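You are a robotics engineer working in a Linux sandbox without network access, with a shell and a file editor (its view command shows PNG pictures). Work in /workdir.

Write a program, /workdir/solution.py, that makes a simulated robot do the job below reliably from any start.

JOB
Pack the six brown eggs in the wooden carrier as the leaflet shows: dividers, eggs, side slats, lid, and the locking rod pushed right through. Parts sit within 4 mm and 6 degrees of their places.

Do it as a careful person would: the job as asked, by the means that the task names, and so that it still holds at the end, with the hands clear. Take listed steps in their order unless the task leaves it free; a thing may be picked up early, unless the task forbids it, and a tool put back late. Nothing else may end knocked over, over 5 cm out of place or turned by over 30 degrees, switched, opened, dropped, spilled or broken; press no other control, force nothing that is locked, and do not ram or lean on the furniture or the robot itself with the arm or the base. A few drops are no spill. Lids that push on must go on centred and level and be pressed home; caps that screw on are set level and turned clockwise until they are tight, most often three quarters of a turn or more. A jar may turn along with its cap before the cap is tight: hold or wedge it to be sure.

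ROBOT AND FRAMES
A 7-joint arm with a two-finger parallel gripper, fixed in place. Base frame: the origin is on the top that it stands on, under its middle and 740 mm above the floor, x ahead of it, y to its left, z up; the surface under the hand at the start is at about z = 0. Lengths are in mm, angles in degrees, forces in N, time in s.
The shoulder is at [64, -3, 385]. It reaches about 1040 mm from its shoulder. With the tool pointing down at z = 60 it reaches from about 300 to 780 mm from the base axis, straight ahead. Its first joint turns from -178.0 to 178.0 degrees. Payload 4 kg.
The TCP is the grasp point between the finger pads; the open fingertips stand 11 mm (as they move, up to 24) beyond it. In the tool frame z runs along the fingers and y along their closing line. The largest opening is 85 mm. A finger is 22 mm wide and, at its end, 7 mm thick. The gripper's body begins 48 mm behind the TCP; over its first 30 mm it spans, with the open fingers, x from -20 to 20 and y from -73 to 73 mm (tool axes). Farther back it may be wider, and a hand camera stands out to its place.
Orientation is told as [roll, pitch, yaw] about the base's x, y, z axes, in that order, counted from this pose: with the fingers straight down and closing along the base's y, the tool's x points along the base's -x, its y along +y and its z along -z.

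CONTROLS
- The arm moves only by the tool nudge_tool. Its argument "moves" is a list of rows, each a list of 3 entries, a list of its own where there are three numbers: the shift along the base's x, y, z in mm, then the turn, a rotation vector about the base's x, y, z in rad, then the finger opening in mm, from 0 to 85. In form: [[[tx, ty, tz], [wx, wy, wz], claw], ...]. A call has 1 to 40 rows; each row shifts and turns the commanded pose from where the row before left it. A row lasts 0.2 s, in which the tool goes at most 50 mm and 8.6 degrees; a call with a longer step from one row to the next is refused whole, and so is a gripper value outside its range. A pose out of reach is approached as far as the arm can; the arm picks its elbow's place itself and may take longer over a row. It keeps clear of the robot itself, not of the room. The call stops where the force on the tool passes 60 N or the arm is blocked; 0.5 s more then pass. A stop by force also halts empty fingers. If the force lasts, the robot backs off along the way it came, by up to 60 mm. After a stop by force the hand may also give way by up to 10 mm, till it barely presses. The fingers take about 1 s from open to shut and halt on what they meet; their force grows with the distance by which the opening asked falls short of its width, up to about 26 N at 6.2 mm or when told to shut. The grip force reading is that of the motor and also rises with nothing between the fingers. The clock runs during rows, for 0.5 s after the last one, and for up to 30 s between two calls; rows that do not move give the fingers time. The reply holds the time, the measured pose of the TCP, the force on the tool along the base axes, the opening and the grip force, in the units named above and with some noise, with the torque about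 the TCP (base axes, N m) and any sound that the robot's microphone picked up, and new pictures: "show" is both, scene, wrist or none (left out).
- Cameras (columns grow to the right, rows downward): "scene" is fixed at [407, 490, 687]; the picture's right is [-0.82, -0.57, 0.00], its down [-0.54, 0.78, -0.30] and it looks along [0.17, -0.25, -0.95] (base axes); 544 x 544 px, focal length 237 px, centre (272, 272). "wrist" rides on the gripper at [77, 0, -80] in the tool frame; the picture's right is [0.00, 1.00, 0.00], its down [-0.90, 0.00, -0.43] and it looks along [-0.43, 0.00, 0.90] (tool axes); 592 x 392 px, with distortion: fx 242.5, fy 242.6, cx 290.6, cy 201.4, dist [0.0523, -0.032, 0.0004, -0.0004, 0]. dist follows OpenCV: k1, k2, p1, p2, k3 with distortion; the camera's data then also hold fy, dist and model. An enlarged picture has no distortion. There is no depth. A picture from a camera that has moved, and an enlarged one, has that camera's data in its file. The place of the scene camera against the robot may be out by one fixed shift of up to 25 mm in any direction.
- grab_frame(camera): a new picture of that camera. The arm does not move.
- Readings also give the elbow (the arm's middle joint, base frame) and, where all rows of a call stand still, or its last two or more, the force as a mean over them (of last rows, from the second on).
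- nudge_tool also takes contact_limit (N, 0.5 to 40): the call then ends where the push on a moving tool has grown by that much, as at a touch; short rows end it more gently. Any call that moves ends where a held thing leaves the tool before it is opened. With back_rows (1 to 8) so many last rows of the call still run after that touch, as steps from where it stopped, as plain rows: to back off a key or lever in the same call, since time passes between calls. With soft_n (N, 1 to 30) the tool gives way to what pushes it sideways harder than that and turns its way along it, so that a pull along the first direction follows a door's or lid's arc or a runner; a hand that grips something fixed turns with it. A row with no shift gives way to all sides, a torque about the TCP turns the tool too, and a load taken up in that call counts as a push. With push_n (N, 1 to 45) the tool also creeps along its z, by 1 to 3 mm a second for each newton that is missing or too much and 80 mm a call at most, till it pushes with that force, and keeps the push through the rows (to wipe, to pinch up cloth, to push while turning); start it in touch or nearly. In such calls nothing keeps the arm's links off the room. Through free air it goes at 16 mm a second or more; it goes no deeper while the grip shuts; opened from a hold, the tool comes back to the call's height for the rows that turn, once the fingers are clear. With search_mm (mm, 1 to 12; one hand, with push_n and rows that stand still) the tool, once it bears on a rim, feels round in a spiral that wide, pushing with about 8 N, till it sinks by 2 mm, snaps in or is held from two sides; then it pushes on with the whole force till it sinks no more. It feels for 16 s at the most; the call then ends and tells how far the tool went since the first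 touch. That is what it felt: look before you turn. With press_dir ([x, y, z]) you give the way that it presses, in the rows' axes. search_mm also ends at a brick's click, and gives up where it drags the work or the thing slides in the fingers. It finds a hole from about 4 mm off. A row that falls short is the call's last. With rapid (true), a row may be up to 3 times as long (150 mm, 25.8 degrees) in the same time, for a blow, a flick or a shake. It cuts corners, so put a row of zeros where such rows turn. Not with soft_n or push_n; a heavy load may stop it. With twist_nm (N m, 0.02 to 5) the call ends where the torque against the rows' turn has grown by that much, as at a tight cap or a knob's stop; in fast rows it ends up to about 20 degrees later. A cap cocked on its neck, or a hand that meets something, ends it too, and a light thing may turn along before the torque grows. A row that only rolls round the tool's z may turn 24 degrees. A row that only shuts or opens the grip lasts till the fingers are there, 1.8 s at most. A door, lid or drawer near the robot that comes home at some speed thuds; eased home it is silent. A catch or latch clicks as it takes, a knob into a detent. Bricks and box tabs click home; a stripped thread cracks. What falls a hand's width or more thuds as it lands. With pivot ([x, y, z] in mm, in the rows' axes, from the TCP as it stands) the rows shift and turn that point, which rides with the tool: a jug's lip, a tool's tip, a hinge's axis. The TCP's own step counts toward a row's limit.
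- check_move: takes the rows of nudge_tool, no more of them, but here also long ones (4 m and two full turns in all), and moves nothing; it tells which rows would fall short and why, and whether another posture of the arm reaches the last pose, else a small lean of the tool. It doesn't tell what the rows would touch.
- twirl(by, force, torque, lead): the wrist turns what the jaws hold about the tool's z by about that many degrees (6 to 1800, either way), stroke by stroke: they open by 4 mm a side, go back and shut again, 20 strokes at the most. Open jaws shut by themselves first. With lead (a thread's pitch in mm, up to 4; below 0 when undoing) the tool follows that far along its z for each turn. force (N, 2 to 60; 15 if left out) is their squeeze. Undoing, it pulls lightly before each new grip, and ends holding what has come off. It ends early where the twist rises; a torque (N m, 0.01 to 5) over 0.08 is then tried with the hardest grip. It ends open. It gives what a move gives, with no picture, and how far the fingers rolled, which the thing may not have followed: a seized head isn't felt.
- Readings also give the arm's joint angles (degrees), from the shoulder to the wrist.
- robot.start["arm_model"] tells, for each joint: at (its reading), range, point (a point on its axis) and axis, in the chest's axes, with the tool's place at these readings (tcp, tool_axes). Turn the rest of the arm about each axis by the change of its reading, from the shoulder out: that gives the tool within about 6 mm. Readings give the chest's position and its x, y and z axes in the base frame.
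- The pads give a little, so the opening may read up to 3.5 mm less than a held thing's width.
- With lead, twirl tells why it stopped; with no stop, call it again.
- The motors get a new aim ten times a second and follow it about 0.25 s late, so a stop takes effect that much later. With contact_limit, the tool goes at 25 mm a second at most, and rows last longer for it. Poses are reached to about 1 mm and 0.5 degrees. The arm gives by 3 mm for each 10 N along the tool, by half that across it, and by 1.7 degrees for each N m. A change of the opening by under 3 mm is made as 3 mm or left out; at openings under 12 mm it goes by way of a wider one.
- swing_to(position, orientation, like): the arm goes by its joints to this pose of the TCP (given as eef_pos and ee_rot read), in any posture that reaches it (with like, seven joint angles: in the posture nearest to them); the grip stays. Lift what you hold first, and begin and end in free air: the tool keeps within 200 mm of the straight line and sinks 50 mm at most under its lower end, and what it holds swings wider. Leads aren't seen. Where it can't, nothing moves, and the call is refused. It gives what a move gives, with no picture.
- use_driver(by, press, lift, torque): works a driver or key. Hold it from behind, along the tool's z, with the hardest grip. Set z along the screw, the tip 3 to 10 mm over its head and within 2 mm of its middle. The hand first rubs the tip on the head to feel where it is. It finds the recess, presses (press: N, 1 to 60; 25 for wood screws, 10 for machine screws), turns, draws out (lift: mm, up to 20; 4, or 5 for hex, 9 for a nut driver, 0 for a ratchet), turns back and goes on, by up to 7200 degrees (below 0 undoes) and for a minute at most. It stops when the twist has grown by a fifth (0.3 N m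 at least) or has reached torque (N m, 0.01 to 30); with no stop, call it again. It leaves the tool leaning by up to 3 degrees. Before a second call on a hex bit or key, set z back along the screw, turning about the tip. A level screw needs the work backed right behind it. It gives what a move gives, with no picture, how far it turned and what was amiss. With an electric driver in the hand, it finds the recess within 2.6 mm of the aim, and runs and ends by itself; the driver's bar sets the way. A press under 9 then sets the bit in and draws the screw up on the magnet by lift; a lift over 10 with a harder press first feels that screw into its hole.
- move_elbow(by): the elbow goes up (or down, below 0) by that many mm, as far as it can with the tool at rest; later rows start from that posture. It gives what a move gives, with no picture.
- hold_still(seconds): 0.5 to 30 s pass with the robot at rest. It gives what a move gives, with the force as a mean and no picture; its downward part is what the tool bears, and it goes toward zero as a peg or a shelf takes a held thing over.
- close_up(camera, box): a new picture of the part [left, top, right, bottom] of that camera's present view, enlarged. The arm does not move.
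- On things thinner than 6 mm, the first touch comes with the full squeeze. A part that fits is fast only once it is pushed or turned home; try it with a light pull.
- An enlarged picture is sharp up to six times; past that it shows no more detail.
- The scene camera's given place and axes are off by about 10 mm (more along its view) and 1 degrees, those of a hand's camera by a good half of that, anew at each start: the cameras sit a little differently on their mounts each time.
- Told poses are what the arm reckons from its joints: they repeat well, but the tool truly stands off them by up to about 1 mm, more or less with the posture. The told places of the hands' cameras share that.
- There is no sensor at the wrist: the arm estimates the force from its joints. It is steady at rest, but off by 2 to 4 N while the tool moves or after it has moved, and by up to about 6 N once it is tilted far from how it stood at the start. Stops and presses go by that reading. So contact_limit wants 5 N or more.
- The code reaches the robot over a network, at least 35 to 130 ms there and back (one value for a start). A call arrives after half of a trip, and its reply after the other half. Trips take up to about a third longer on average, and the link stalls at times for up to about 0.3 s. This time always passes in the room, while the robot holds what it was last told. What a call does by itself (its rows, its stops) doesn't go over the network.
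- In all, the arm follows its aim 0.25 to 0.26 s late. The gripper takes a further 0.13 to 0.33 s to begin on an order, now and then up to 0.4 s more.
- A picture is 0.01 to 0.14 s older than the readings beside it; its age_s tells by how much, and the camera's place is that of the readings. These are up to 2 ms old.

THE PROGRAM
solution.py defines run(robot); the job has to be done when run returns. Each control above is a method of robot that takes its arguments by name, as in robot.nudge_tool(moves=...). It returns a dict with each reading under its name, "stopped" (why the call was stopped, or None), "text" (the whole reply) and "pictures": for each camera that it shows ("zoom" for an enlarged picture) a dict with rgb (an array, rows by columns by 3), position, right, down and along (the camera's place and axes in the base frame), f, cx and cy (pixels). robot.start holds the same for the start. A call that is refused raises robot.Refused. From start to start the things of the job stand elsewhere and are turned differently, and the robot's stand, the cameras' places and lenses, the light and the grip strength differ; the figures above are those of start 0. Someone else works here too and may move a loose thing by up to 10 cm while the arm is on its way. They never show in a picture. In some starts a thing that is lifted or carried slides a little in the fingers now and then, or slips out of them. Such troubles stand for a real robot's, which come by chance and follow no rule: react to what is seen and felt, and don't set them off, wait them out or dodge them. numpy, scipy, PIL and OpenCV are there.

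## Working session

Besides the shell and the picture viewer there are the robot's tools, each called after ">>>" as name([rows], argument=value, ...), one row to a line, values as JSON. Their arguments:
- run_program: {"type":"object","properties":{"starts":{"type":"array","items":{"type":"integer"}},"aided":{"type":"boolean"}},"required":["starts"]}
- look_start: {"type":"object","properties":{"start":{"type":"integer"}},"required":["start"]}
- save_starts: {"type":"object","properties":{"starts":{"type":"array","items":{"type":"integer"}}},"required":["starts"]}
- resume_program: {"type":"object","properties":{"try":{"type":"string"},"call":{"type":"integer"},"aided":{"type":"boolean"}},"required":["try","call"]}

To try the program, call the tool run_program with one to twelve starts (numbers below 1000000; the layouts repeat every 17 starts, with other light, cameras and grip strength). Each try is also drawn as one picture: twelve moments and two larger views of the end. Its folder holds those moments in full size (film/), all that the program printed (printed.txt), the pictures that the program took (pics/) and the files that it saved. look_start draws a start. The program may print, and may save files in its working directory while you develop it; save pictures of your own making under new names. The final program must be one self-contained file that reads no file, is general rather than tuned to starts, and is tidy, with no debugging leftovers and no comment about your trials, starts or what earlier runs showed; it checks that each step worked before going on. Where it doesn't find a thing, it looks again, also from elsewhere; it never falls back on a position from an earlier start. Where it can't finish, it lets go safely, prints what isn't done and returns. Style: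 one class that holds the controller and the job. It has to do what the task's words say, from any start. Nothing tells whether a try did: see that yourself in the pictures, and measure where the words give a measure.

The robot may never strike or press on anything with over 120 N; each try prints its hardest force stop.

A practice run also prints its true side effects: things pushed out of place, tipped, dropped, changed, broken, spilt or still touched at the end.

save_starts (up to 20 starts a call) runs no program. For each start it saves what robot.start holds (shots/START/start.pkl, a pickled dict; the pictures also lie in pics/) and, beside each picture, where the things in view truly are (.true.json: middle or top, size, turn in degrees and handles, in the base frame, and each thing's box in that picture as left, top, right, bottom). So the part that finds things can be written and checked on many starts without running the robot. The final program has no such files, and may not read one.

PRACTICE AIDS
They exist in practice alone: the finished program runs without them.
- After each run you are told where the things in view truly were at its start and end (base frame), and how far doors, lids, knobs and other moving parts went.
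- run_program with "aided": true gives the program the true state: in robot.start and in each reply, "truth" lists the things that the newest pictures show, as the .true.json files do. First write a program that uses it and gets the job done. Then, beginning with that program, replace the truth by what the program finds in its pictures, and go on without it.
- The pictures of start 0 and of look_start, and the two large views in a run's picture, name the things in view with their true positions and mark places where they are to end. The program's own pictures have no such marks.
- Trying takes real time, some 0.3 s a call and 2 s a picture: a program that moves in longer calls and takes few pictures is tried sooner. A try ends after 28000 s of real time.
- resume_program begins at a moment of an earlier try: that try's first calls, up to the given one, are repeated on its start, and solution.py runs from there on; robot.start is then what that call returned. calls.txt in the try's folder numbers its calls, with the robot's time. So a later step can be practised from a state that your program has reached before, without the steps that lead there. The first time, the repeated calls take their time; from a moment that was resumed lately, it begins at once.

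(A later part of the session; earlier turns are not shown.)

```bash
cd /workdir && cat src/1_head.py src/2_motion.py
```

```text
"""Packs six eggs in the wooden carrier: dividers, eggs, side slats, lid and locking rod.

Poses are 4 x 4 matrices in the base frame, in mm. Each part is known by its shape, and is
located by fitting the edges of that shape to pictures of the hand camera.
"""
from contextlib import suppress
from itertools import chain, product
from types import SimpleNamespace

import cv2
import numpy as np
from scipy.linalg import block_diag
from scipy.ndimage import maximum_filter, maximum_filter1d
from scipy.optimize import least_squares
from scipy.spatial.transform import Rotation

# Shapes as boxes (x0, x1, y0, y1, z0, z1), each mirrored in x and y; x runs along the part.
BOXES = {
    "carrier": [(-85, 85, -56.5, 56.5, 0, 12.1), (-85, 85, 56.5, 63.8, 0, 41),
                (85, 95, -70, 70, 0, 41), (85, 95, -56.95, 56.95, 41, 72.3),
                (90.8, 95, 56.95, 62.95, 41, 72.3), (85, 95, 62.95, 70, 41, 72.3),
                (85, 95, -20, 20, 72.3, 120), (85, 95, -11.7, 11.7, 120, 128),
                (80, 85, 2.5, 6.5, 12.1, 39)],
    "long": [(-84.5, 84.5, -2, 2, 2, 14), (-82.5, 82.5, -2, 2, 0, 2),
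             (31.5, 84.5, -2, 2, 14, 26), (33, 82.5, -2, 2, 26, 28),
             (-26.5, 26.5, -2, 2, 14, 26), (-25, 25, -2, 2, 26, 28)],
    "short": [(-55, 55, -2, 2, 14, 26), (-53, 53, -2, 2, 26, 28),
              (2.5, 55, -2, 2, 2, 14), (4, 53, -2, 2, 0, 2)],
    "slat": [(-90, 90, -2.5, 2.5, 0, 31)],
    "lid": [(-84.2, 84.2, -21.2, 21.2, 0, 6), (-100, 100, 21.2, 70, 0, 6),
            (-8, 8, -34.7, 34.7, 6, 30)],
    "rack": [(-50, 50, -100, 100, 0, 10), (32, 48, 3, 37, 10, 18),
             (32, 48, 43, 77, 10, 18), (32, 48, 83, 100, 10, 18)],
    "board": [(-110, 110, -70, 70, 0, 14)],
    "egg": [(-20.8, 20.8, -11, 11, -17, 13), (-11, 11, -20.8, 20.8, -17, 13),
            (-16, 16, -16, 16, -23, 20), (-9, 9, -9, 9, -28, 28)],
    "rod": [(-91, 115, -6, 6, -6, 6), (-115, -91, -12, 12, -12, 12)],
    "stand": [(-122, 122, -180, 180, 78, 101)],
}
# Each plate's least tilt of the hand and the place of the grip along it.
PLATES = {"long": (12, 3), "short": (22, -15), "slat": (0, 8)}
DIVIDERS, GREEN = ("long", "short"), ("slat", "lid")
NAMES = {"carrier": "carrier", "board": "egg board", "long": "long divider", "short": "short divider", "egg": "egg",
         "slat": "side slat", "lid": "lid", "rod": "locking rod"}
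COUNTS = {"carrier": 1, "rack": 1, "board": 1, "long": 1, "short": 2, "egg": 6, "slat": 2, "lid": 1, "rod": 1}
LEAST_EVIDENCE = {"carrier": 0.5, "rack": 0.53, "board": 0.53, "long": 0.55, "short": 0.55, "egg": 0.55, "slat": 0.55, "lid": 0.5, "rod": 0.6}
# How a thing may lie: the height of its middle, its pitch and roll. The first is how it is laid out.
FALLEN_PLATE = [(4, 0, 90), (22, 0, 90), (46, 0, 90), (75, 0, 90), (40, -24, 90), (40, 24, 90),
                (22, 0, 45), (22, 0, -45), (55, 0, 0)]
RESTS = {"carrier": [(64, 0, 0)], "rack": [(9, 0, 0)], "board": [(7, 0, 0)],
         "long": [(24, 0, 0)] + FALLEN_PLATE, "short": [(24, 0, 0)] + FALLEN_PLATE,
         "slat": [(25.5, 0, 0)] + FALLEN_PLATE, "egg": [(37, 0, 0), (21, 90, 0), (33, 90, 0), (58, 90, 0)],
         "lid": [(15, 0, 0), (50, 0, 0), (87, 0, 0), (130, 0, 0)], "rod": [(28, 0, 0), (9, 2, 0), (88, 0, 0)]}
# To a camera that is not calibrated yet, the carrier may seem to stand higher or lower.
SEEMING_RESTS = [(height, 0, 0) for height in range(28, 101, 9)]
# What the parts are laid out on, and their places there.
HOLDERS = {"long": "rack", "short": "rack", "slat": "rack", "egg": "board"}
PLACES = {"rack": [(0, y, 10) for y in range(-80, 81, 40)],
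          "board": [(x, y, 37) for x in (-75, 0, 75) for y in (-37.5, 37.5)]}
CELLS = [(x, y) for x in (-57.85, 0.0, 57.85) for y in (-28.85, 28.85)]
FLOOR_Z, CELL_WALL_Z, END_WALL_Z, POST_Z, BORE_Z = 12.1, 41.0, 72.3, 128.0, 110.55
KNOB = np.linspace((-111, 0, 0), (-95, 0, 0), 15)
CUP_RADIUS, BORE_RADIUS = 12.45, 6.7
NOTCH_X, GROOVE_Y = 29.0, 59.95
EGG_RADIUS, EGG_HALF, EGG_TAPER, EGG_WAIST, EGG_SEAT_Z = 20.8, 28.0, 0.11, -3.0, 34.7

HAND_DOWN = np.diag([1.0, -1.0, -1.0])
READING_ZERO = np.diag([-1.0, 1.0, -1.0])
TRAVEL_Z, SWING_Z = 195.0, 370.0
OPEN = 85.0


class EggPacker:
    """The robot's controller and the packing job. A step that fails raises RuntimeError."""

    def __init__(self, robot):
        self.robot = robot
        self.read(robot.start)
        self.command = self.tool.copy()
        self.claw = OPEN
        self.views = robot.start["pictures"]
        self.mount = self.inv(self.tool) @ self.told_camera(self.views["wrist"])
        self.shapes = {kind: self.make_shape(kind) for kind in BOXES}
        self.hand_points = {}
        self.stand = self.thing("stand", self.pose((0, 55, 0)))
        self.things = [self.stand]
        self.held = None
        self.tiles = []
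        self.egg_trim = np.zeros(2)
        self.measure_arm(robot.start)
        self.uncalibrate()

    # ---------------------------------------------------------------- geometry

    @staticmethod
    def pose(position=(0, 0, 0), yaw=0.0, pitch=0.0, roll=0.0):
        out = np.eye(4)
        out[:3, :3] = Rotation.from_euler("ZYX", [yaw, pitch, roll], degrees=True).as_matrix()
        out[:3, 3] = position
        return out

    @staticmethod
    def twist(six):
        """The pose of a shift (mm) and a rotation vector (degrees)."""
        out = np.eye(4)
        out[:3, :3] = Rotation.from_rotvec(six[3:], degrees=True).as_matrix()
        out[:3, 3] = six[:3]
        return out

    @staticmethod
    def turn_of(pose):
        return Rotation.from_matrix(pose[:3, :3]).as_rotvec(degrees=True)

    @staticmethod
    def yaw_of(pose):
        return float(np.degrees(np.arctan2(pose[1, 0], pose[0, 0])))

    @staticmethod
    def lean_of(pose):
        return float(np.degrees(np.arccos(np.clip(pose[2, 2], -1, 1))))

    @staticmethod
    def inv(pose):
        return np.linalg.inv(pose)

    @staticmethod
    def apply(pose, points):
        return np.asarray(points, float) @ pose[:3, :3].T + pose[:3, 3]

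    @staticmethod
    def wrap(angle, period=360.0):
        return (angle + period / 2) % period - period / 2

    def difference(self, start, end):
        """The shift and turn, in start's axes, that lead from start to end."""
        change = self.inv(start) @ end
        return np.array([*change[:3, 3], *self.turn_of(change)])

    def raised(self, pose, by):
        return self.pose((0, 0, by)) @ pose

    def backed(self, tool, by):
        return tool @ self.pose((0, 0, -by))

    def turned(self, pose, turn, about):
        """The pose turned by a rotation vector (degrees) about a point."""
        return self.twist([*about, *turn]) @ self.pose(-np.asarray(about)) @ pose

    @staticmethod
    def turn_between(first, second):
        """The least turn (degrees) that lays one direction on another."""
        return Rotation.align_vectors([second], [first])[0].as_rotvec(degrees=True)

    def hand(self, position, heading, tilt=0.0, roll=0.0):
        """A tool pose: the camera's side faces heading, and the fingers swing that way by tilt."""
        out = self.pose(position, heading, -tilt, roll)
        out[:3, :3] = out[:3, :3] @ HAND_DOWN
        return out

    # ------------------------------------------------------------------ shapes

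    @staticmethod
    def thing(kind, pose):
        """A thing of the scene. Once it is packed, seat is its pose in the carrier."""
        return SimpleNamespace(kind=kind, pose=pose, seat=None)

    def corners_of(self, thing):
        return self.apply(thing.pose, self.shapes[thing.kind].corners)

    def middle_of(self, thing):
        return self.apply(thing.pose, self.shapes[thing.kind].middle)

    @staticmethod
    def mirrored(rows, in_x=True):
        boxes = {(*sorted((sx * x0, sx * x1)), *sorted((sy * y0, sy * y1)), z0, z1)
                 for x0, x1, y0, y1, z0, z1 in rows
                 for sx in ((1, -1) if in_x else (1,)) for sy in (1, -1)}
        return np.array(sorted(boxes), float).reshape(-1, 3, 2)

    @staticmethod
    def box_distance(boxes, points):
        """How far each point is from the nearest box; below 0 inside one."""
        gap = np.maximum(boxes[None, :, :, 0] - points[:, None], points[:, None] - boxes[None, :, :, 1])
        return (np.linalg.norm(np.maximum(gap, 0), axis=2) + np.minimum(gap.max(2), 0)).min(1)

    @staticmethod
    def behind(boxes, points, eye, margin):
        """Which points the boxes, grown by margin, hide from the eye."""
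        ray = (eye - points + 1e-7)[:, None]
        first = (boxes[None, :, :, 0] - margin - points[:, None]) / ray
        second = (boxes[None, :, :, 1] + margin - points[:, None]) / ray
        enter, leave = np.minimum(first, second).max(2), np.maximum(first, second).min(2)
        return ((leave > np.maximum(enter, 0)) & (enter < 1)).any(1)

    @staticmethod
    def circle(centre, radius, axis, count=20):
        angle = (np.arange(count)[:, None] + 0.5) * 2 * np.pi / count
        u, v = np.eye(3)[(axis + 1) % 3], np.eye(3)[(axis + 2) % 3]
        return np.hstack([centre + radius * (np.cos(angle) * u + np.sin(angle) * v),
                          np.cos(angle) * v - np.sin(angle) * u])

    def box_edges(self, boxes, spacing):
        """Rows of point and direction along the outer edges of a union of boxes."""
        rows = []
        for low, high in boxes.transpose(0, 2, 1):
            for axis in range(3):
                count = max(3, int((high - low)[axis] / spacing))
                grid = np.meshgrid((np.arange(count) + 0.7) / (count + 0.4), (0, 1), (0, 1), indexing="ij")
                shares = np.roll(np.array(grid).T.reshape(-1, 3), axis, 1)
                rows.append(np.hstack([low + shares * (high - low), 0 * shares + np.eye(3)[axis]]))
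        rows = np.vstack(rows)
        u, v = np.roll(rows[:, 3:], 1, 1), np.roll(rows[:, 3:], 2, 1)
        filled = sum(self.box_distance(boxes, rows[:, :3] + 0.05 * (a * u + b * v)) < 0
                     for a in (1, -1) for b in (1, -1))
        return rows[filled == 1]

    def make_shape(self, kind):
        """A kind's boxes, its edges, the corners and middle of its bounds, and points inside its body."""
        boxes = self.mirrored(BOXES[kind], in_x=kind != "rod")
        edges = [self.box_edges(boxes, 4.0)]
        if kind == "carrier":
            edges += [self.circle((x, y, FLOOR_Z), CUP_RADIUS, 2) for x, y in CELLS]
            edges += [self.circle((x, 0, BORE_Z), BORE_RADIUS, 0) for x in (-95, -85, 85, 95)]
        low, high = boxes[:, :, 0].min(0), boxes[:, :, 1].max(0)
        random = np.random.default_rng(0)
        cloud = random.uniform(low, high, (5000, 3))
        return SimpleNamespace(boxes=boxes, edges=random.permutation(np.vstack(edges)), high=high,
                               corners=np.array(list(product(*zip(low, high)))), middle=(low + high) / 2,
                               body=cloud[self.box_distance(boxes, cloud) < (-5 if kind == "egg" else -1.5)][:200])

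    @staticmethod
    def limb(height, radius, slope, eye):
        """The outline of a body turned about z, as seen from the eye."""
        cosine = (radius + slope * (eye[2] - height)) / max(np.hypot(*eye[:2]), 1e-6)
        rows = []
        for side in (1, -1):
            angle = np.arctan2(eye[1], eye[0]) + side * np.arccos(np.clip(cosine, -1, 1))
            points = np.column_stack([radius * np.cos(angle), radius * np.sin(angle), height])
            along = np.cross(np.column_stack([np.cos(angle), np.sin(angle), -slope]), eye - points)
            rows.append(np.hstack([points, along / np.linalg.norm(along, axis=1)[:, None]])[abs(cosine) < 1])
        return np.vstack(rows)

    def rod_outline(self, eye):
        x = np.arange(-109.5, 115, 3.0)
        radius = np.where(x < -91, 12.0, np.interp(x, [109, 115], [6, 4]))
        sides = self.limb(x, radius, np.where(x > 109, -1 / 3, 0), np.roll(eye, -1))
        rows = [sides[:, [2, 0, 1, 5, 3, 4]]]
        for place, size, facing in ((115, 4, 1), (-91, 12, 1), (-115, 9.3, -1)):
            rim = self.circle((place, 0, 0), size, 0, 28)
            near_side = rim[:, 1:3] @ eye[1:] > size ** 2
            rows.append(rim[near_side | (facing * (eye[0] - place) > 0)])
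        return np.vstack(rows)

    @staticmethod
    def egg_outline(eye, count=72):
        def surface(unit):
            bulge = EGG_RADIUS * (1 - EGG_TAPER * unit[..., 2:])
            return np.concatenate([bulge * unit[..., :2], EGG_HALF * unit[..., 2:]], axis=-1)

        ahead = eye / np.linalg.norm(eye)
        u, v = np.linalg.svd(ahead[None])[2][1:]
        around = np.linspace(0, 2 * np.pi, count, endpoint=False)[:, None, None]
        rise = np.linspace(-0.7, 0.9, 65)[None, :, None]
        outward = np.cos(around) * u + np.sin(around) * v
        stretch = np.array([EGG_RADIUS, EGG_RADIUS, EGG_HALF])
        unit = (np.cos(rise) * outward + np.sin(rise) * ahead) / stretch
        points = surface(unit / np.linalg.norm(unit, axis=2, keepdims=True))
        spread = (points * outward).sum(2) / ((eye - points) @ ahead)
        rim = points[np.arange(count), spread.argmax(1)]
        along = np.roll(rim, 1, 0) - np.roll(rim, -1, 0)
        return np.hstack([rim, along / np.linalg.norm(along, axis=1)[:, None]])

    def outline(self, kind, eye, most=2000, rim=False):
        """The edges of a shape that an eye, given in the shape's own frame, can see; or only those of its rim."""
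        if kind == "egg":
            return self.egg_outline(eye)
        if kind == "rod":
            return self.rod_outline(eye)
        shape = self.shapes[kind]
        edges = shape.edges[:most]
        edges = edges[~self.behind(shape.boxes, edges[:, :3], eye, -0.02)]
        if rim or kind in GREEN:
            return edges[~self.behind(shape.boxes, edges[:, :3], 2 * edges[:, :3] - eye, -0.02)]
        return edges

    @staticmethod
    def tip_length(opening):
        """How far the fingertips stand beyond the TCP."""
        return 11 + 0.93 * (np.sqrt(57.15 ** 2 - (opening / 2 - 4.9) ** 2) - 43.0)

    def hand_boxes(self, opening):
        half, tip = opening / 2, self.tip_length(opening)
        return self.mirrored([
            (-11, 11, half, half + 7.5, tip - 18, tip), (-11, 11, half, half + 14, tip - 34, tip - 18),
            (-14, 14, half, half + 34, tip - 46, tip - 34), (-20, 20, half, half + 40, -48, tip - 46),
            (-20, 20, -45, 45, -78, -48), (-14, 14, 45, min(65 + half / 3, 74), -78, -48),
            (-38, 38, -38, 38, -170, -78), (-48, 48, -48, 48, -330, -170),
            (-58, -38, -15, 15, -122, -72),
            (65, 100, -13, 13, -109, -74), (38, 85, -46, 46, -170, -138)], in_x=False)

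    def gap(self, points, without=None):
        """The least distance, up to 20 mm, between these points and the known things."""
        least = 20.0
        for thing in self.things:
            shape, local = self.shapes[thing.kind], self.apply(self.inv(thing.pose), points)
            near = (np.abs(local - shape.middle) < shape.high - shape.middle + max(least, 0)).all(1)
            if thing is not without and near.any():
                least = min(least, self.box_distance(shape.boxes, local[near]).min())
        return least

    def clearance(self, tool, opening, without=None):
        """The least distance between the hand at that pose and the table or a known thing."""
        opening = round(opening)
        if opening not in self.hand_points:
            boxes = self.hand_boxes(opening)
            grid = np.vstack([list(product(*[np.linspace(*ends, int(np.ptp(ends) / 9) + 2) for ends in box])) for box in boxes])
            self.hand_points[opening] = np.vstack([self.box_edges(boxes, 4.0)[:, :3], grid[self.box_distance(boxes, grid) > -0.1]])
        points = self.apply(tool, self.hand_points[opening])
        return min(points[:, 2].min(), self.gap(points, without))

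    # ------------------------------------------------------------------ motion

    def measure_arm(self, start):
        model = start["arm_model"]
        joints = np.array(model["point"]) + start["chest position"]
        self.shoulder = np.array([*joints[0, :2], joints[1, 2]])
        self.hand_length = np.linalg.norm(np.array(model["tcp"]) - model["point"][5])
        self.joint_limits = np.array(model["range"])[:, 1]
        self.links = upper, fore = np.linalg.norm(joints[[3, 5]] - joints[[1, 3]], axis=1)
        folded = np.sqrt(upper ** 2 + fore ** 2 + 2 * upper * fore * np.cos(np.radians(self.joint_limits[3])))
        self.wrist_range = (folded + 10, upper + fore - 14)

    def told_pose(self, position, angles):
        tool = self.pose(position, *angles[::-1])
        tool[:3, :3] = tool[:3, :3] @ READING_ZERO
        return tool

    def read(self, reply):
        self.tool = self.told_pose(reply["eef_pos"], reply["ee_rot"])
        self.width, self.squeeze = float(reply["width"]), float(reply["grasp_force"])
        self.joints = np.array(reply["joint angles"], float)
        self.stopped = reply["stopped"]

    def wrist_of(self, tool):
        return tool[:3, 3] - self.hand_length * tool[:3, 2] - self.shoulder

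    def bearing_of(self, point):
        return float(np.degrees(np.arctan2(point[1] - self.shoulder[1], point[0] - self.shoulder[0])))

    def arm_coordinates(self, tool):
        """The wrist's bearing and radius, the TCP's height, and the hand's heading, tilt and roll."""
        wrist = self.wrist_of(tool)
        bearing = np.degrees(np.arctan2(wrist[1], wrist[0]))
        heading, pitch, roll = Rotation.from_matrix(tool[:3, :3] @ HAND_DOWN).as_euler("ZYX", degrees=True)
        return np.array([bearing, np.hypot(*wrist[:2]), tool[2, 3],
                         bearing + self.wrap(heading - bearing), -pitch, roll])

    def from_arm_coordinates(self, coordinates):
        bearing, radius, height, *angles = coordinates
        tool = self.hand((0, 0, height), *angles)
        outward = np.array([np.cos(np.radians(bearing)), np.sin(np.radians(bearing))])
        tool[:2, 3] = self.shoulder[:2] + radius * outward + self.hand_length * tool[:2, 2]
        return tool

    def posture(self, tool):
        """The joint angles that give this pose with the elbow up and the wrist least twisted."""
        wrist, (upper, fore) = self.wrist_of(tool), self.links
        span, bearing = np.linalg.norm(wrist), np.arctan2(wrist[1], wrist[0])
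        elbow = np.arccos(np.clip((span ** 2 - upper ** 2 - fore ** 2) / (2 * upper * fore), -1, 1))
        shoulder = np.arccos(wrist[2] / span) - np.arctan2(fore * np.sin(elbow), upper + fore * np.cos(elbow))
        forearm = Rotation.from_euler("ZY", [bearing, shoulder + elbow])
        first, bend, last = (forearm.inv() * Rotation.from_matrix(tool[:3, :3])).as_euler("ZYZ", degrees=True)
        wrists = self.wrap(np.array([(-first, bend, 180 - last), (180 - first, -bend, -last)]))
        strain = np.abs(wrists[:, 0] - self.joints[4] / 3) + 1000 * (np.abs(wrists[:, ::2]).max(1) > 150)
        return np.array([*np.degrees([bearing, shoulder, 0, elbow]), *wrists[strain.argmin()]])

    def reachable(self, tool):
        joints = self.posture(tool)
        within_limits = joints[1] > -2 and (np.abs(joints) < self.joint_limits - (25, 10, 0, 0, 25, 5, 25)).all()
        return within_limits and self.wrist_range[0] < np.linalg.norm(self.wrist_of(tool)) < self.wrist_range[1]

    def free(self, tool, opening, part, room=0.5):
        """Whether the hand has reach and room at that pose, and on its way in."""
        return (self.reachable(tool) and self.reachable(self.raised(tool, 35))
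                and all(self.clearance(self.backed(tool, by), opening, part) > room for by in (0, 30)))

    def send(self, poses, **options):
        """Commands the poses, a row each. Tells whether the arm went all the way."""
        for first in range(0, len(poses), 40):
            rows = []
            for pose in poses[first:first + 40]:
                # The robot rounds each row, so the rest is carried on to the next.
                shift = (pose[:3, 3] - self.command[:3, 3]).round(1)
                turn = np.radians(self.turn_of(pose @ self.inv(self.command))).round(3)
                rows.append([shift.tolist(), turn.tolist(), float(self.claw)])
                self.command = self.pose(shift) @ self.turned(self.command, np.degrees(turn), self.command[:3, 3])
            self.read(self.robot.nudge_tool(moves=rows, **options))
            if self.stopped or np.linalg.norm(self.tool[:3, 3] - self.command[:3, 3]) > 6:
                self.command = self.tool.copy()
                return False
        return True

    def line(self, start, end, step):
        shift, turn = end[:3, 3] - start[:3, 3], self.turn_of(self.inv(start) @ end)
        count = int(max(np.linalg.norm(shift) / step, np.linalg.norm(turn) / 6)) + 1
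        return [self.pose(shift * share) @ start @ self.twist([0, 0, 0, *(turn * share)])
                for share in np.arange(1, count + 1) / count]

    def arc(self, start, end):
        """Stations on a way round the robot's base, so close that the tool hardly sags between them."""
        first, last = self.arm_coordinates(start), self.arm_coordinates(end)
        poses = [self.from_arm_coordinates(first + share * (last - first)) for share in np.linspace(0, 1, 25)]
        swept = np.abs(np.diff([self.posture(pose)[:6] for pose in poses], axis=0)).max(1).cumsum()
        stations = np.searchsorted(swept, np.linspace(0, swept[-1], int(swept[-1] / 25) + 2)[1:-1])
        return [poses[k + 1] for k in np.unique(stations)] + [end]

    def move(self, target, step=20.0, **options):
        return self.send(self.line(self.command, target, step) + [target], **options)

    def reach(self, target, step=20.0, **options):
        """Moves to a pose that has to be reached. An arm that was pressing on something needs a second go."""
        for _ in range(2):
            if self.send(self.line(self.command, target, step) + [target] * 2, **options):
                return
            if self.stopped:
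                break
        raise RuntimeError(f"the arm did not get to {target[:3, 3].round()} ({self.stopped})")

    def ease_down(self, depth, sway):
        """Lowers the tool until it touches, swaying to and fro over the first few millimetres."""
        way = [self.pose(np.sin(k * np.pi / 4) * sway - (0, 0, k / 4)) @ self.command for k in range(25)]
        self.send(way + self.line(way[-1], self.raised(way[0], -depth), 4), contact_limit=9)

    def swing(self, target):
        """Goes to a pose in free air by the joints, which keeps the elbow up and clear of the room."""
        position = target[:3, 3].round(1)
        angles = Rotation.from_matrix(target[:3, :3] @ READING_ZERO).as_euler("xyz", degrees=True).round(1)
        try:
            self.read(self.robot.swing_to(position=position.tolist(), orientation=angles.tolist(),
                                          like=self.posture(target).tolist()))
        except self.robot.Refused:
            return self.move(target)
        self.command = self.tool.copy() if self.stopped else self.told_pose(position, angles)
        return not self.stopped

    def within_reach(self, tool):
        """The pose, moved toward the robot or away from it as far as the arm's length demands."""
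        coordinates = self.arm_coordinates(tool)
        limits = np.square(self.wrist_range) - self.wrist_of(tool)[2] ** 2
        coordinates[1] = np.clip(coordinates[1], *np.sqrt(np.maximum(limits, 0)))
        return self.from_arm_coordinates(coordinates)

    def overhead(self, tool, height):
        """The pose raised to at least that height, or more if the hand lies on its side."""
        rise = height + 80 * max(0.0, 2 * abs(tool[2, 1]) - 1) - tool[2, 3]
        return self.within_reach(self.raised(tool, rise)) if rise > 1 else tool

    def travel(self, target, height=TRAVEL_Z):
        """Goes up to at least that height, across, and down to the target."""
        start, end = self.overhead(self.command, height), self.overhead(target, height)
        if not ((start is self.command or self.move(start)) and all(map(self.swing, self.arc(start, end)))):
            raise RuntimeError(f"the arm was stopped on its way ({self.stopped})")
        if end is not target:
            self.reach(target)

    def grip(self, opening):
        self.claw = opening
        self.send([self.command] * 3)

    def grip_gently(self):
        """Shuts the fingers by steps, until they hold an egg firmly but not hard enough to crack it."""
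        while self.claw > 24 and self.width - self.claw < (7 if self.squeeze < 17 else 2.5):
            self.grip(self.claw - 3.1)

    def settle(self, target, points, tolerance, tries=14):
        """Approaches the target anew until points that ride with the tool are where they should be.

        The tolerance is in mm along the hand's heading, across it, and upward.
        """
        axes = self.pose(yaw=self.yaw_of(target))[:3, :3]
        wanted = self.apply(target, points)
        aim = target
        self.move(aim, 10)
        for attempt in range(tries):
            error = (self.apply(self.tool, points) - wanted) @ axes / tolerance
            if np.abs(error).max() < 1 + 0.04 * attempt:
                break
            turn = self.turn_of(self.inv(self.tool) @ target)
            askew = np.abs(error - error.mean(0)).max() > 0.6
            shift = -axes @ (error.mean(0) * tolerance)
            aim = self.pose(0.35 * shift) @ aim @ self.twist([0, 0, 0, *(0.35 * turn * askew)])
            side = (-1) ** attempt * (1.2 + 0.13 * (attempt % 5))
            away = self.pose((side, side, 1.3)) @ aim @ self.twist([0, 0, 0, 0, 0, 0.7 * side * askew])
            self.send([away, aim, aim])
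        return (self.apply(self.tool, points) - wanted) @ axes
```

```bash
cd /workdir && cat src/3_vision.py; cat mk.sh var.py
```

```text
    # ---------------------------------------------------------------- pictures

    @staticmethod
    def told_camera(picture):
        out = np.eye(4)
        axes = np.column_stack([picture["right"], picture["down"], picture["along"]])
        out[:3, :3] = Rotation.from_matrix(axes).as_matrix()
        out[:3, 3] = picture["position"]
        return out

    def camera_of(self, shot):
        return shot.told @ self.camera_fix[shot.camera]

    def project(self, shot, points):
        """Pixels and depths of points of the base frame."""
        local = self.apply(self.inv(self.camera_of(shot)), points)
        depth = np.maximum(local[..., 2:], 1.0)
        return shot.f * local[..., :2] / depth + shot.centre, depth[..., 0]

    def shoot(self, points=None, camera="wrist"):
        """A picture, enlarged as far as it still shows these points."""
        view = self.views[camera]
        size = np.array(view["rgb"].shape[1::-1], float)
        middle, half = size / 2, size / 2
        told = self.tool @ self.mount if camera == "wrist" else self.told_camera(view)
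        if points is not None:
            local = self.apply(self.inv(told @ self.camera_fix[camera]), points)
            pixels = view["f"] * local[:, :2] / np.maximum(local[:, 2:], 10) + (view["cx"], view["cy"])
            low, high = np.clip(pixels.min(0) - 12, 0, size), np.clip(pixels.max(0) + 12, 0, size)
            half = size / 2 * np.clip(((high - low) / size).max(), 1 / 6, 1)
            middle = np.clip((low + high) / 2, half, size - half)
        box = [int(round(value)) for value in (*(middle - half), *(middle + half))]
        picture = self.robot.close_up(camera=camera, box=box)["pictures"]["zoom"]
        if self.held:
            self.held.pose = self.tool @ self.held.in_hand
        return SimpleNamespace(camera=camera, rgb=np.asarray(picture["rgb"]), f=picture["f"], smooth={},
                               centre=np.array([picture["cx"], picture["cy"]]) - 0.5,
                               told=told, tool=self.tool, opening=self.width)

    def in_picture(self, shot, points):
        pixels, depth = self.project(shot, points)
        return (depth > 15) & (pixels > 3).all(1) & (pixels < np.array(shot.rgb.shape[1::-1]) - 4).all(1)

    def unhidden(self, shot, points, without=None):
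        """Which points lie in the picture with neither the hand nor another known thing before them."""
        seen = self.in_picture(shot, points)
        hand = self.hand_boxes(shot.opening)
        solids = [(shot.tool, hand[hand[:, 0, 1] < 60] if shot.camera == "wrist" else hand, 1.5)]
        solids += [(thing.pose, self.shapes[thing.kind].boxes, -0.3) for thing in self.things if thing is not without]
        eye = self.camera_of(shot)[:3, 3]
        for pose, boxes, margin in solids:
            back = self.inv(pose)
            seen[seen] = ~self.behind(boxes, self.apply(back, points[seen]), self.apply(back, eye), margin)
        return seen

    def visible_edges(self, thing, pose, shot):
        edges = self.outline(thing.kind, (self.inv(pose) @ self.camera_of(shot))[:3, 3])
        return edges[self.unhidden(shot, self.apply(pose, edges[:, :3]), thing)]

    @staticmethod
    def greenness(colours):
        return 400 * (colours[..., 1:2] - colours[..., :1]) / (colours[..., 1:2] + colours[..., :1] + 40)

    def green_tones(self, colours):
        """What tells a green part from its ground: mainly its hue, and its brightness where the light bleaches that."""
        return np.concatenate([self.greenness(colours), 70 * np.log(colours[..., 1:2].clip(0) + 40)], axis=-1)

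    def scan_edges(self, kind, edges, pose, shot, span):
        """Measures the contrast across each edge, for span mm to both sides of where it should be.

        The slopes tell how the edges move in the picture with the pose and with the thing's thickness.
        """
        points = edges[:, :3]
        pixels, depth = self.project(shot, self.apply(pose, points))
        along = self.project(shot, self.apply(pose, points + 0.1 * edges[:, 3:]))[0] - pixels
        length = np.linalg.norm(along, axis=1) + 1e-9
        along /= length[:, None]
        normal = along[:, ::-1] * (1, -1)
        scale = shot.f / depth
        step = np.maximum(span * scale, 3.0) / 12
        blur = max(0.7, round(float(np.median(step)) * 1.4) / 2)
        if blur not in shot.smooth:
            shot.smooth[blur] = cv2.GaussianBlur(shot.rgb.astype(np.float32), (0, 0), blur)
        across = (step[:, None] * np.arange(-13, 14))[:, :, None] * normal[:, None]
        colours = 0
        for aside in (-1.3 * blur, 0, 1.3 * blur):
            grid = ((pixels + aside * along)[:, None] + across).astype(np.float32)
            colours += cv2.remap(shot.smooth[blur], grid, None, cv2.INTER_CUBIC, borderMode=cv2.BORDER_REPLICATE) / 3
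        if kind in GREEN:
            tones = self.green_tones(colours)
            gain = maximum_filter1d(self.colour_map(kind, colours[:, 1:-1]), 2 * int(3 * blur / np.median(step)) + 3)
        else:
            tones, gain = colours, 160 / (colours[:, 1:-1].max(2) + 40)
        contrast = gain * np.linalg.norm(tones[:, 2:] - tones[:, :-2], axis=2)
        contrast *= ((length > 0.03 * scale) * np.hypot(blur, 1) / step)[:, None]
        moved = [self.apply(self.twist(0.01 * unit), points) for unit in np.eye(6)]
        moved.append(points + np.sign(points) * (0, 0.01, 0))
        slopes = [((self.project(shot, self.apply(pose, each))[0] - pixels) * normal).sum(1) / 0.01 for each in moved]
        return SimpleNamespace(points=points, pixels=pixels, normal=normal, scale=scale, step=step,
                               contrast=contrast, light=colours.sum(2), slopes=np.column_stack(slopes))

    @staticmethod
    def nearest_edges(scan):
        """For each scan line its likeliest edge: offset in pixels, weight, and how far the light falls there.

        Blur makes the bright side of an edge look larger, in proportion to that fall.
        """
        contrast = scan.contrast
        inner = contrast[:, 1:-1]
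        peaks = (inner >= contrast[:, 2:]) & (inner > contrast[:, :-2])
        score = peaks * inner * np.exp(-0.5 * (np.arange(-11, 12) / 7) ** 2)
        best, row = score.argmax(1) + 1, np.arange(len(contrast))
        before, peak, after = contrast[row, best - 1], contrast[row, best], contrast[row, best + 1]
        between = 0.5 * (before - after) / np.minimum(before - 2 * peak + after, -1e-6)
        aside = np.ceil(2 / scan.step).astype(int)
        near, far = (scan.light[row, np.clip(best + 1 + side * aside, 0, 26)] for side in (-1, 1))
        offset = (best - 12 + np.clip(between, -0.5, 0.5)) * scan.step
        return offset, np.clip(peak / 45, 0, 1) * peaks.any(1), (near - far) / (near + far + 5)

    @staticmethod
    def joined(scans):
        return SimpleNamespace(**{key: np.concatenate([vars(scan)[key] for scan in scans]) for key in vars(scans[0])})

    @staticmethod
    def best_trial(scan, spread, span):
        """Of many small changes of pose, the one that lays the edges on the most contrast."""
        sway = np.abs(scan.slopes[:, :6] / scan.scale[:, None])
        limit = np.minimum(spread, 0.8 * span / (np.percentile(sway, 97, axis=0) + 1e-6))
        rows = np.arange(0, len(scan.step), len(scan.step) // 700 + 1)
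        worth = scan.contrast / (scan.contrast + 40)

        def best(trials):
            columns = np.rint(trials * limit @ (scan.slopes / scan.step[:, None])[rows, :6].T).astype(int)
            return trials[(worth[rows, np.clip(columns + 12, 0, 24)].sum(1) - (trials ** 2).sum(1)).argmax()]

        cloud = np.random.default_rng(0).uniform(-1, 1, (2000, 6))
        cloud[0] = 0
        trial = best(cloud)
        for size in (0.5, 0.25):
            trial = best(np.clip(trial + size * cloud[:500], -1, 1))
            for unit in np.eye(6):
                trial = best(np.clip(trial + np.linspace(-2, 2, 81)[:, None] * unit, -1, 1))
        return trial

    def fit(self, thing, shots, spread, span):
        """Fits a thing's edges to the pictures, starting from its present pose.

        spread tells how far it may be off along and about its own axes, and span how far (mm) an
        edge may be from its place. Gives the pose and the share of the edges that were found.
        """
        pose, spread = thing.pose, np.array(spread, float)
        stages = [(span * 0.55 ** k, True) for k in range(8) if span * 0.55 ** k > 1.6]
        support = 0.0
        for stage, (reach, coarse) in enumerate(stages + [(1.6, False), (1.0, False), (0.7, False)]):
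            if stage <= len(stages):
                edges = [(self.visible_edges(thing, pose, shot), shot) for shot in shots]
            scans = [self.scan_edges(thing.kind, rows, pose, shot, reach) for rows, shot in edges if len(rows) > 5]
            if not scans:
                return thing.pose, 0.0
            scan = self.joined(scans)
            if coarse:
                pose = pose @ self.twist(self.best_trial(scan, spread * 0.6 ** stage, reach))
                continue
            offset, weight, fall = self.nearest_edges(scan)
            offset -= self.bloom * fall
            noise = np.hypot(0.35, 0.2 * reach * scan.scale)
            # The thickness and each picture's place are left a little free, so that they do not bend the pose.
            slopes = np.hstack([scan.slopes, block_diag(*[each.normal * each.scale[:, None] for each in scans])])
            freedom = np.array([*spread, 0.2, *np.repeat([0.05] + [0.3] * (len(scans) - 1), 2)])
            gone, change = np.zeros((2, len(freedom)))
            gone[:6] = self.difference(thing.pose, pose)
            for slack in (3, 2, 1.5, 1, 1):
                miss = (offset - slopes @ change) / noise
                trust = (0.15 * weight ** 2 / noise ** 2 / (1 + (miss / slack) ** 2))[:, None] * slopes
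                change = np.linalg.solve(trust.T @ slopes + np.diag(freedom ** -2),
                                         trust.T @ offset - gone / freedom ** 2)
            pose = pose @ self.twist(change[:6])
            support = float(np.mean((np.abs(miss) < 2.2) & (weight > 0.25)))
        return pose, support

    def uncalibrate(self):
        self.carrier = None
        self.camera_fix = {"wrist": np.eye(4), "scene": np.eye(4)}
        self.bloom = 0.7

    def apparent_carrier(self, shot):
        """Where the carrier seems to stand in the picture of a camera that is not calibrated yet, and the support."""
        self.forget([self.carrier])
        yaws = self.yaw_of(self.carrier.pose) + np.arange(-3, 4, 1.5)
        found = self.search("carrier", shot, SEEMING_RESTS, self.middle_of(self.carrier), 100, yaws)
        seeming = self.thing("carrier", found[0][1] if found else self.carrier.pose)
        for span in (6, 4, 2):
            seeming.pose, support = self.fit(seeming, [shot], (15, 15, 15, 1, 1, 1.5), span)
        self.things.append(self.carrier)
        return seeming.pose, support

    def calibrate(self, shots):
        """Finds how the hand camera truly sits, from several views of the carrier. Tells whether they all agree."""
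        matches = []
        for shot in shots:
            pose, support = self.apparent_carrier(shot)
            if support > 0.5:
                scan = self.scan_edges("carrier", self.visible_edges(self.carrier, pose, shot), pose, shot, 1.0)
                matches.append((shot, scan, *self.nearest_edges(scan)))
        if len(matches) < len(shots) - 1:
            return False

        def misses(values):
            self.camera_fix["wrist"] = self.twist(values[:6])
            out = [values / freedom]
            for (shot, scan, offset, weight, fall), arm_error in zip(matches, values[13:].reshape(-1, 3)):
                points = self.apply(self.carrier.pose @ self.twist(values[6:12]), scan.points) + arm_error
                miss = ((self.project(shot, points)[0] - scan.pixels) * scan.normal).sum(1) - offset + values[12] * fall
                miss *= weight / np.hypot(0.3, 0.15 * scan.scale)
                out.append(0.3 * miss / (1 + miss ** 2) ** 0.25)
            return np.concatenate(out)

        freedom = np.array([8, 8, 8, 1, 1, 1, 20, 20, 0.3, 0.03, 0.03, 5, 1] + [0.3] * 3 * len(matches))
        values = least_squares(misses, np.zeros(len(freedom))).x
        self.camera_fix["wrist"] = self.twist(values[:6])
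        self.carrier.pose = self.carrier.pose @ self.twist(values[6:12])
        self.bloom = values[12]
        return all(self.fit(self.carrier, [shot], (0.5, 0.5, 0.5, 0.1, 0.1, 0.2), 1.6)[1] > 0.5 for shot, *_ in matches)

    def calibrate_scene(self):
        """Finds how the scene camera truly sits, from its view of the carrier. Tells whether it saw it."""
        for margin in (55, 15):
            shot = self.scene_shot(self.carrier, margin)
            pose, support = self.apparent_carrier(shot)
            self.camera_fix["scene"] = self.inv(shot.told) @ self.carrier.pose @ self.inv(pose) @ self.camera_of(shot)
        return support > 0.55

    def scene_shot(self, thing, margin=10):
        corners = self.corners_of(thing)
        return self.shoot(np.vstack([corners - margin, corners + margin]), "scene")

    def viewpoint(self, point, heading, distance, tilt=25.0):
        """A pose within reach from which the hand camera looks at the point, as near as may be to that asked."""
        options = product((0, -30, 30, -60, 60, 180), range(-48, 41, 8), range(-32, 33, 8))
        for turn, lean, roll in sorted(options, key=lambda option: np.abs(option) @ (0.5, 1, 1.6)):
            tool = self.hand((0, 0, 0), heading + turn, tilt + lean, roll)
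            tool[:3, 3] = point - self.apply(tool @ self.mount, (0, -0.08 * distance, distance))
            outside = np.linalg.norm(tool[:2, 3] - self.shoulder[:2]) > 175
            if outside and self.reachable(tool) and self.clearance(tool, self.width, self.held) > 15:
                return tool
        raise RuntimeError(f"no view of {np.round(point)} is within reach")

    def look_at(self, thing, heading, distance, tilt=25.0, aside=0.0):
        point = self.middle_of(thing) + aside * self.pose(yaw=heading)[:3, 1]
        self.travel(self.viewpoint(point, heading, distance, tilt))
        return self.shoot(self.corners_of(thing))

#!/bin/bash
cat src/[0-9]*.py "$@" > solution.py && python3 -m py_compile solution.py
KINDS = ("long", "short", "slat", "lid", "rod")
ORACLE = False
SEED = 0
LOW = False
DROPS = {"long": 0.9, "short": 0.6, "slat": 0.6, "lid": 0.6, "rod": 1}
```

```bash
cd /workdir && cat src/4_find.py
```

```text
    # ----------------------------------------------------------------- finding

    def colour_map(self, kind, colours):
        """How well each pixel has the colour of that kind: green, red, or else yellower or far paler than the table."""
        red, green, blue = np.moveaxis(colours, -1, 0)
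        if kind == "knob":
            return np.clip(10 * (red - 2 * green + blue) / (red + 40) - 2.5, 0, 1)
        paint, pale = np.clip(self.greenness(colours)[..., 0] / 15, 0, 1), np.clip((green - 190) / 30, 0, 1)
        if kind in GREEN:
            return np.maximum(paint, pale * (green > red - 4) * (green > blue + 6))
        yellow = (green - blue) / (green + blue + 40)
        return (1 - paint) * np.clip((yellow - np.clip(np.percentile(yellow, 40), 0.07, 0.13)) / 0.05 - 0.4, pale, 1)

    def sample(self, shot, image, points):
        """The image's values where the shot shows these points."""
        columns, rows = np.clip(np.rint(self.project(shot, points)[0]), 0, np.array(image.shape[::-1]) - 1).astype(int).T
        return image[rows, columns]

    def edge_mask(self, shot, things, width):
        """Which pixels lie within width (mm) of an edge of these things."""
        mask = np.zeros(shot.rgb.shape[:2], np.uint8)
        for thing in things:
            edges = self.visible_edges(thing, thing.pose, shot)
            pixels, depths = self.project(shot, self.apply(thing.pose, edges[:, None, :3] + [[-1], [1]] * edges[:, None, 3:]))
            for ends, depth in zip(np.rint(pixels).astype(int).tolist(), depths[:, 0]):
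                cv2.line(mask, *ends, 1, int(2 * width * shot.f / depth) + 1)
        return mask > 0

    def edge_maps(self, kind, shot, reach):
        """For each of twelve directions, how clear an edge of no known thing lies near each pixel; then, what is red."""
        colours = cv2.GaussianBlur(shot.rgb.astype(np.float32), (0, 0), 0.9)
        down, right = np.gradient(self.green_tones(colours) if kind in GREEN else 160 * np.log(colours + 40), axis=(0, 1))
        steep = np.sqrt((down ** 2 + right ** 2).sum(2)) + 1e-6
        worth = steep / (steep + 8) * (0.3 + 0.7 * maximum_filter(self.colour_map(kind, colours), 5))
        worth[self.edge_mask(shot, self.things, 2)] = 0
        facing = [np.linalg.norm(np.cos(angle) * down - np.sin(angle) * right, axis=2) / steep
                  for angle in np.arange(12) * np.pi / 12]
        maps = np.array([cv2.blur(maximum_filter(worth * each ** 24, 2 * reach + 1), (3, 3)) for each in facing])
        maps = np.array([*(maps - 0.5 * maps.mean(0)), self.colour_map("knob", colours)], np.float32)
        return np.pad(maps, ((0, 0), (1, 1), (1, 1)), constant_values=0.15)

    def match(self, kind, shot, maps, pose, shifts):
        """How well the outline lies on edges when the pose is moved by each of the shifts."""
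        camera = self.camera_of(shot)
        edges = self.outline(kind, (self.inv(pose) @ camera)[:3, 3], 240)
        edges = edges[np.linspace(0, len(edges) - 1, 90).astype(int)]
        points = self.apply(pose, edges[:, :3])
        along = self.project(shot, points + edges[:, 3:] @ pose[:3, :3].T)[0] - self.project(shot, points)[0]
        layer = np.rint(np.arctan2(along[:, 1], along[:, 0]) * 12 / np.pi).astype(int) % 12
        if kind == "rod":
            points[::6], layer[::6] = self.apply(pose, KNOB), 12
        x, y, z = (self.apply(self.inv(camera), points).T[:, None].astype(np.float32)
                   + (shifts @ camera[:3, :3]).T[:, :, None].astype(np.float32))
        zoom = float(shot.f) / np.maximum(z, 1)
        columns = np.clip(x * zoom + float(shot.centre[0] + 1.5), 0, maps.shape[2] - 1).astype(np.int32)
        rows = np.clip(y * zoom + float(shot.centre[1] + 1.5), 0, maps.shape[1] - 1).astype(np.int32)
        # Edges of a rare direction, such as a plate's ends, count for more.
        weight = np.bincount(layer)[layer] ** -0.3
        return maps.take((layer * maps.shape[1] + rows) * maps.shape[2] + columns) @ weight / weight.sum()

    def search(self, kind, shot, rests, around, radius, yaws=None):
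        """The likeliest poses of a kind within radius of a point, as (score, pose), the best first."""
        maps = self.edge_maps(kind, shot, int(2.5 * shot.f / self.project(shot, around)[1] + 0.8))
        middle, size = self.shapes[kind].middle, np.array(shot.rgb.shape[1::-1])
        shifts = np.mgrid[-48:50:4, -48:50:4, 0:1].reshape(3, -1).T
        steps = np.arange(50 - radius, radius, 100)
        if yaws is None:
            yaws = np.arange(0, 360 if kind == "rod" else 180, 20 if kind == "egg" else 3)
        found = []
        for (height, pitch, roll), x, y in product(rests, around[0] + steps, around[1] + steps):
            columns, rows = np.clip(self.project(shot, shifts + (x, y, height))[0] + 1, 0, size + 1).astype(int).T
            if maps[:, rows, columns].max() < 0.35:
                continue
            best = []
            for yaw in yaws[:1] if kind == "egg" and not pitch else yaws:
                pose = self.pose((x, y, height), yaw, pitch, roll) @ self.pose(-middle)
                scores = self.match(kind, shot, maps, pose, shifts)
                for _ in range(4 if kind == "egg" else 2):
                    peak = shifts[scores.argmax()]
                    best.append((scores.max(), self.pose(peak) @ pose))
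                    scores[np.abs(shifts - peak).max(1) < 25] = 0
            found += self.distinct(kind, best, 4)
        return self.distinct(kind, found, 12)

    def distinct(self, kind, found, count):
        """The best of these (score, pose), leaving out those that lie as a better one does."""
        kept = []
        for score, pose in sorted(found, key=lambda each: -each[0]):
            middle = (*self.shapes[kind].middle, 1)
            if all(np.linalg.norm((pose - other) @ middle) > 25 or pose[:3, 2] @ other[:3, 2] < 0.8 for _, other in kept):
                kept.append((score, pose))
                if len(kept) == count:
                    break
        return kept

    def view_of(self, point, radius, distance, tilt, turn=0.0, aside=0.0):
        """A picture of all that lies within radius of a point."""
        frame = self.pose(point, self.bearing_of(point) + turn)
        tool = self.viewpoint(self.apply(frame, (0, aside, 0)), self.yaw_of(frame), distance, tilt)
        self.travel(tool, max(TRAVEL_Z, tool[2, 3] - 80))
        return self.shoot(self.circle(point, radius, 2)[:, :3])

    def survey(self, turn):
        """Pictures of the whole table from high above, each with the point at its middle."""
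        tiles = []
        for radius, bearings in ((690, (35, 10, -15, -40)), (460, (-55, -20, 15)), (240, (5, -50))):
            for bearing in bearings:
                point = self.apply(self.pose((*self.shoulder[:2], 20), bearing + turn / 2), (radius + 2 * turn, 0, 0))
                tiles.append((self.view_of(point, 175, 480, 10, turn), point))
        return tiles

    def polish(self, kind, pose, shots, maps, fallen):
        """Tries the poses that look much alike in the first picture against them all."""
        ray = self.apply(pose, self.shapes[kind].middle) - self.camera_of(shots[0])[:3, 3] if fallen else np.eye(3)[2]
        grid = np.mgrid[-6:7:3, -6:7:3, -24:25:4] if fallen else np.mgrid[-24:25:3, -24:25:3, 0:1]
        shifts = grid.reshape(3, -1).T @ np.array([(1, 0, 0), (0, 1, 0), ray / ray[2]])
        rounds = [product(range(-36, 37, 9), range(-40, 41, 20), [0]), product((0, -4, 4), (0, -8, 8), (0, -2, 2))]
        for turns in rounds if fallen else [product([0], [0], (0, -1.5, 1.5, -3, 3))]:
            axes = np.array([np.cross(ray, pose[:3, 0]), pose[:3, 0], ray])
            axes /= np.linalg.norm(axes, axis=1)[:, None]
            best = []
            for turn in turns:
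                trial = self.turned(pose, turn @ axes, self.apply(pose, self.shapes[kind].middle))
                scores = sum(self.match(kind, shot, each, trial, shifts) for shot, each in zip(shots, maps))
                best.append((scores.max(), self.pose(shifts[scores.argmax()]) @ trial))
            pose = max(best, key=lambda each: each[0])[1]
        return pose

    def inspect(self, kind, point, rests):
        """Looks closely at a place, and notes the things of that kind that the pictures bear out."""
        if not self.held:
            self.grip(OPEN)
        # Views from several sides agree only once the camera has been calibrated on the carrier.
        sides = [(30, 0), (10, -100), (10, 100)] if self.carrier else [(30, 0)]
        shots = [self.view_of(point, 135, 340, tilt, 0, aside) for tilt, aside in sides]
        maps, fallen = [self.edge_maps(kind, shot, 3) for shot in shots], len(rests) > 1
        found = self.search(kind, shots[0], rests if self.carrier else SEEMING_RESTS, point, 150)
        poses = [self.polish(kind, pose, shots, maps, fallen) for _, pose in found]
        spread = (5, 5, 0.5, 0.05, 0.05, 3) if self.carrier else (8, 8, 10, 1, 1, 3)
        if fallen:
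            poses += [self.upended(kind, pose) for pose in poses if kind in DIVIDERS or kind == "egg" and pose[2, 2] < 0.6]
            spread = (4, 4, 4, 25, 25, 0.01) if kind == "egg" else (4, 4, 4, 10, 4, 4)
        self.note([(kind, pose) for pose in poses], shots, spread)
        for holder in self.loose(kind) if kind in PLACES else ():
            guesses = [(part, holder.pose @ self.pose(place))
                       for part, place in product(HOLDERS, PLACES[kind]) if HOLDERS[part] == kind]
            self.note(guesses, shots, (10, 1, 0.3, 10, 0.05, 1) if kind == "rack" else (2, 2, 1, 8, 8, 0.01))

    def upended(self, kind, pose):
        return pose @ self.pose(2 * self.shapes[kind].middle, 0, 180)

    def evidence(self, thing, shots):
        """How well the pictures bear out a thing, from 0 to 1: by an outline of its own, and by its colour inside."""
        body = self.apply(thing.pose, self.shapes[thing.kind].body)
        if self.carrier and min(body[:, 2].min(), self.gap(body, thing)) < -1.5:
            return 0.0
        if thing.kind == "rod":
            body = self.apply(thing.pose, KNOB)
        found, inside, expected = [], [], 0
        for shot in shots:
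            edges = self.outline(thing.kind, (self.inv(thing.pose) @ self.camera_of(shot))[:3, 3], rim=True)
            expected += len(edges)
            points = self.apply(thing.pose, edges[:, :3])
            others = self.edge_mask(shot, [other for other in self.things if other is not thing], 1.3)
            edges = edges[self.unhidden(shot, points, thing) & ~self.sample(shot, others, points)]
            if len(edges):
                scan = self.scan_edges(thing.kind, edges, thing.pose, shot, 1.5)
                offset, weight, fall = self.nearest_edges(scan)
                found += list((np.abs(offset - self.bloom * fall) < 0.6 + 0.5 * scan.scale) * np.minimum(weight / 0.6, 1))
            colours = cv2.GaussianBlur(shot.rgb.astype(np.float32), (0, 0), 0.9)
            worth = self.colour_map("knob" if thing.kind == "rod" else thing.kind, colours)
            if thing.kind in (*DIVIDERS, "egg"):
                rough = maximum_filter(np.hypot(*np.gradient(np.log(colours.sum(2) + 120))), 5) > 0.06
                worth = worth * (~rough | self.edge_mask(shot, [thing], 4))
            inside += list(self.sample(shot, worth, body[self.unhidden(shot, body, thing)]))
        self.parts = (sum(found) / max(len(found), 0.35 * expected), sum(inside) / (len(inside) + 1))
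        return sum(found) / max(len(found), 0.35 * expected) * sum(inside) / (len(inside) + 1)

    def note(self, guesses, shots, spread):
        """Fits each guess (kind, pose) to the pictures, and adds the best ones to the known things."""
        found = []
        for kind, pose in guesses:
            thing = self.thing(kind, pose)
            for span in (1.3 * max(spread[:3]), 3):
                thing.pose = self.fit(thing, shots, spread, span)[0]
            # In a close match the longer thing wins (a short divider also fits a long one), then the upright one.
            bonus = self.shapes[kind].high[0] / 100 + 0.05 * thing.pose[2, 2]
            found.append((self.evidence(thing, shots) * (1 + bonus), thing))
        for _, thing in sorted(found, key=lambda each: -each[0]):
            if self.missing(thing.kind) and self.evidence(thing, shots) > LEAST_EVIDENCE[thing.kind]:
                self.things.append(thing)

    def loose(self, kind):
        return [thing for thing in self.things if thing.kind == kind and thing.seat is None]

    def missing(self, kind):
        return sum(thing.kind == kind for thing in self.things) < COUNTS[kind]

    def forget(self, things):
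        self.things = [thing for thing in self.things if all(thing is not other for other in things)]

    def follow_leads(self, kind, tiles, rests):
        """Inspects the places that look most like that kind in these pictures, until none of it is missing."""
        if self.missing(kind):
            found = [each for shot, point in tiles for each in self.search(kind, shot, rests, point, 300)]
            visited = [self.middle_of(thing) for thing in self.loose(kind)]
            for _, pose in self.distinct(kind, found, COUNTS[kind] + 3):
                point = self.apply(pose, self.shapes[kind].middle)
                if self.missing(kind) and all(np.linalg.norm(point - other) > 30 for other in visited):
                    self.inspect(kind, point, rests)
                    visited += [point] + [self.middle_of(thing) for thing in self.loose(kind)]

    def find(self, kind, last_seen=()):
        """The unpacked thing of a kind to take next: one that lies in the carrier, else the nearest upright one.

        What is missing is sought where it was last seen, then all over the table.
        """
        rests = RESTS[kind] if last_seen else RESTS[kind][:1]
        for index, point in enumerate(last_seen):
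            if self.missing(kind) and all(np.linalg.norm(point - other) > 30 for other in last_seen[:index]):
                self.inspect(kind, point, rests)
        for turn in (0, 30, -30):
            if not self.missing(kind) or turn and self.loose(kind) and not last_seen:
                break
            if turn or last_seen or not self.tiles:
                self.tiles = self.survey(turn)
            if kind in PLATES:
                self.follow_leads("rack", self.tiles, RESTS["rack"])
            self.follow_leads(kind, self.tiles, RESTS[kind] if turn else rests)
        if not self.loose(kind):
            raise RuntimeError(f"no {NAMES[kind]} was found")
        return min(self.loose(kind), key=lambda thing: (not self.in_carrier(thing), self.lean_of(thing.pose) > 20,
                                                        np.linalg.norm(thing.pose[:2, 3] - self.shoulder[:2])))

    def in_carrier(self, thing):
        return bool(self.carrier) and (abs(self.apply(self.inv(self.carrier.pose), self.middle_of(thing))[:2]) < (95, 70)).all()
```

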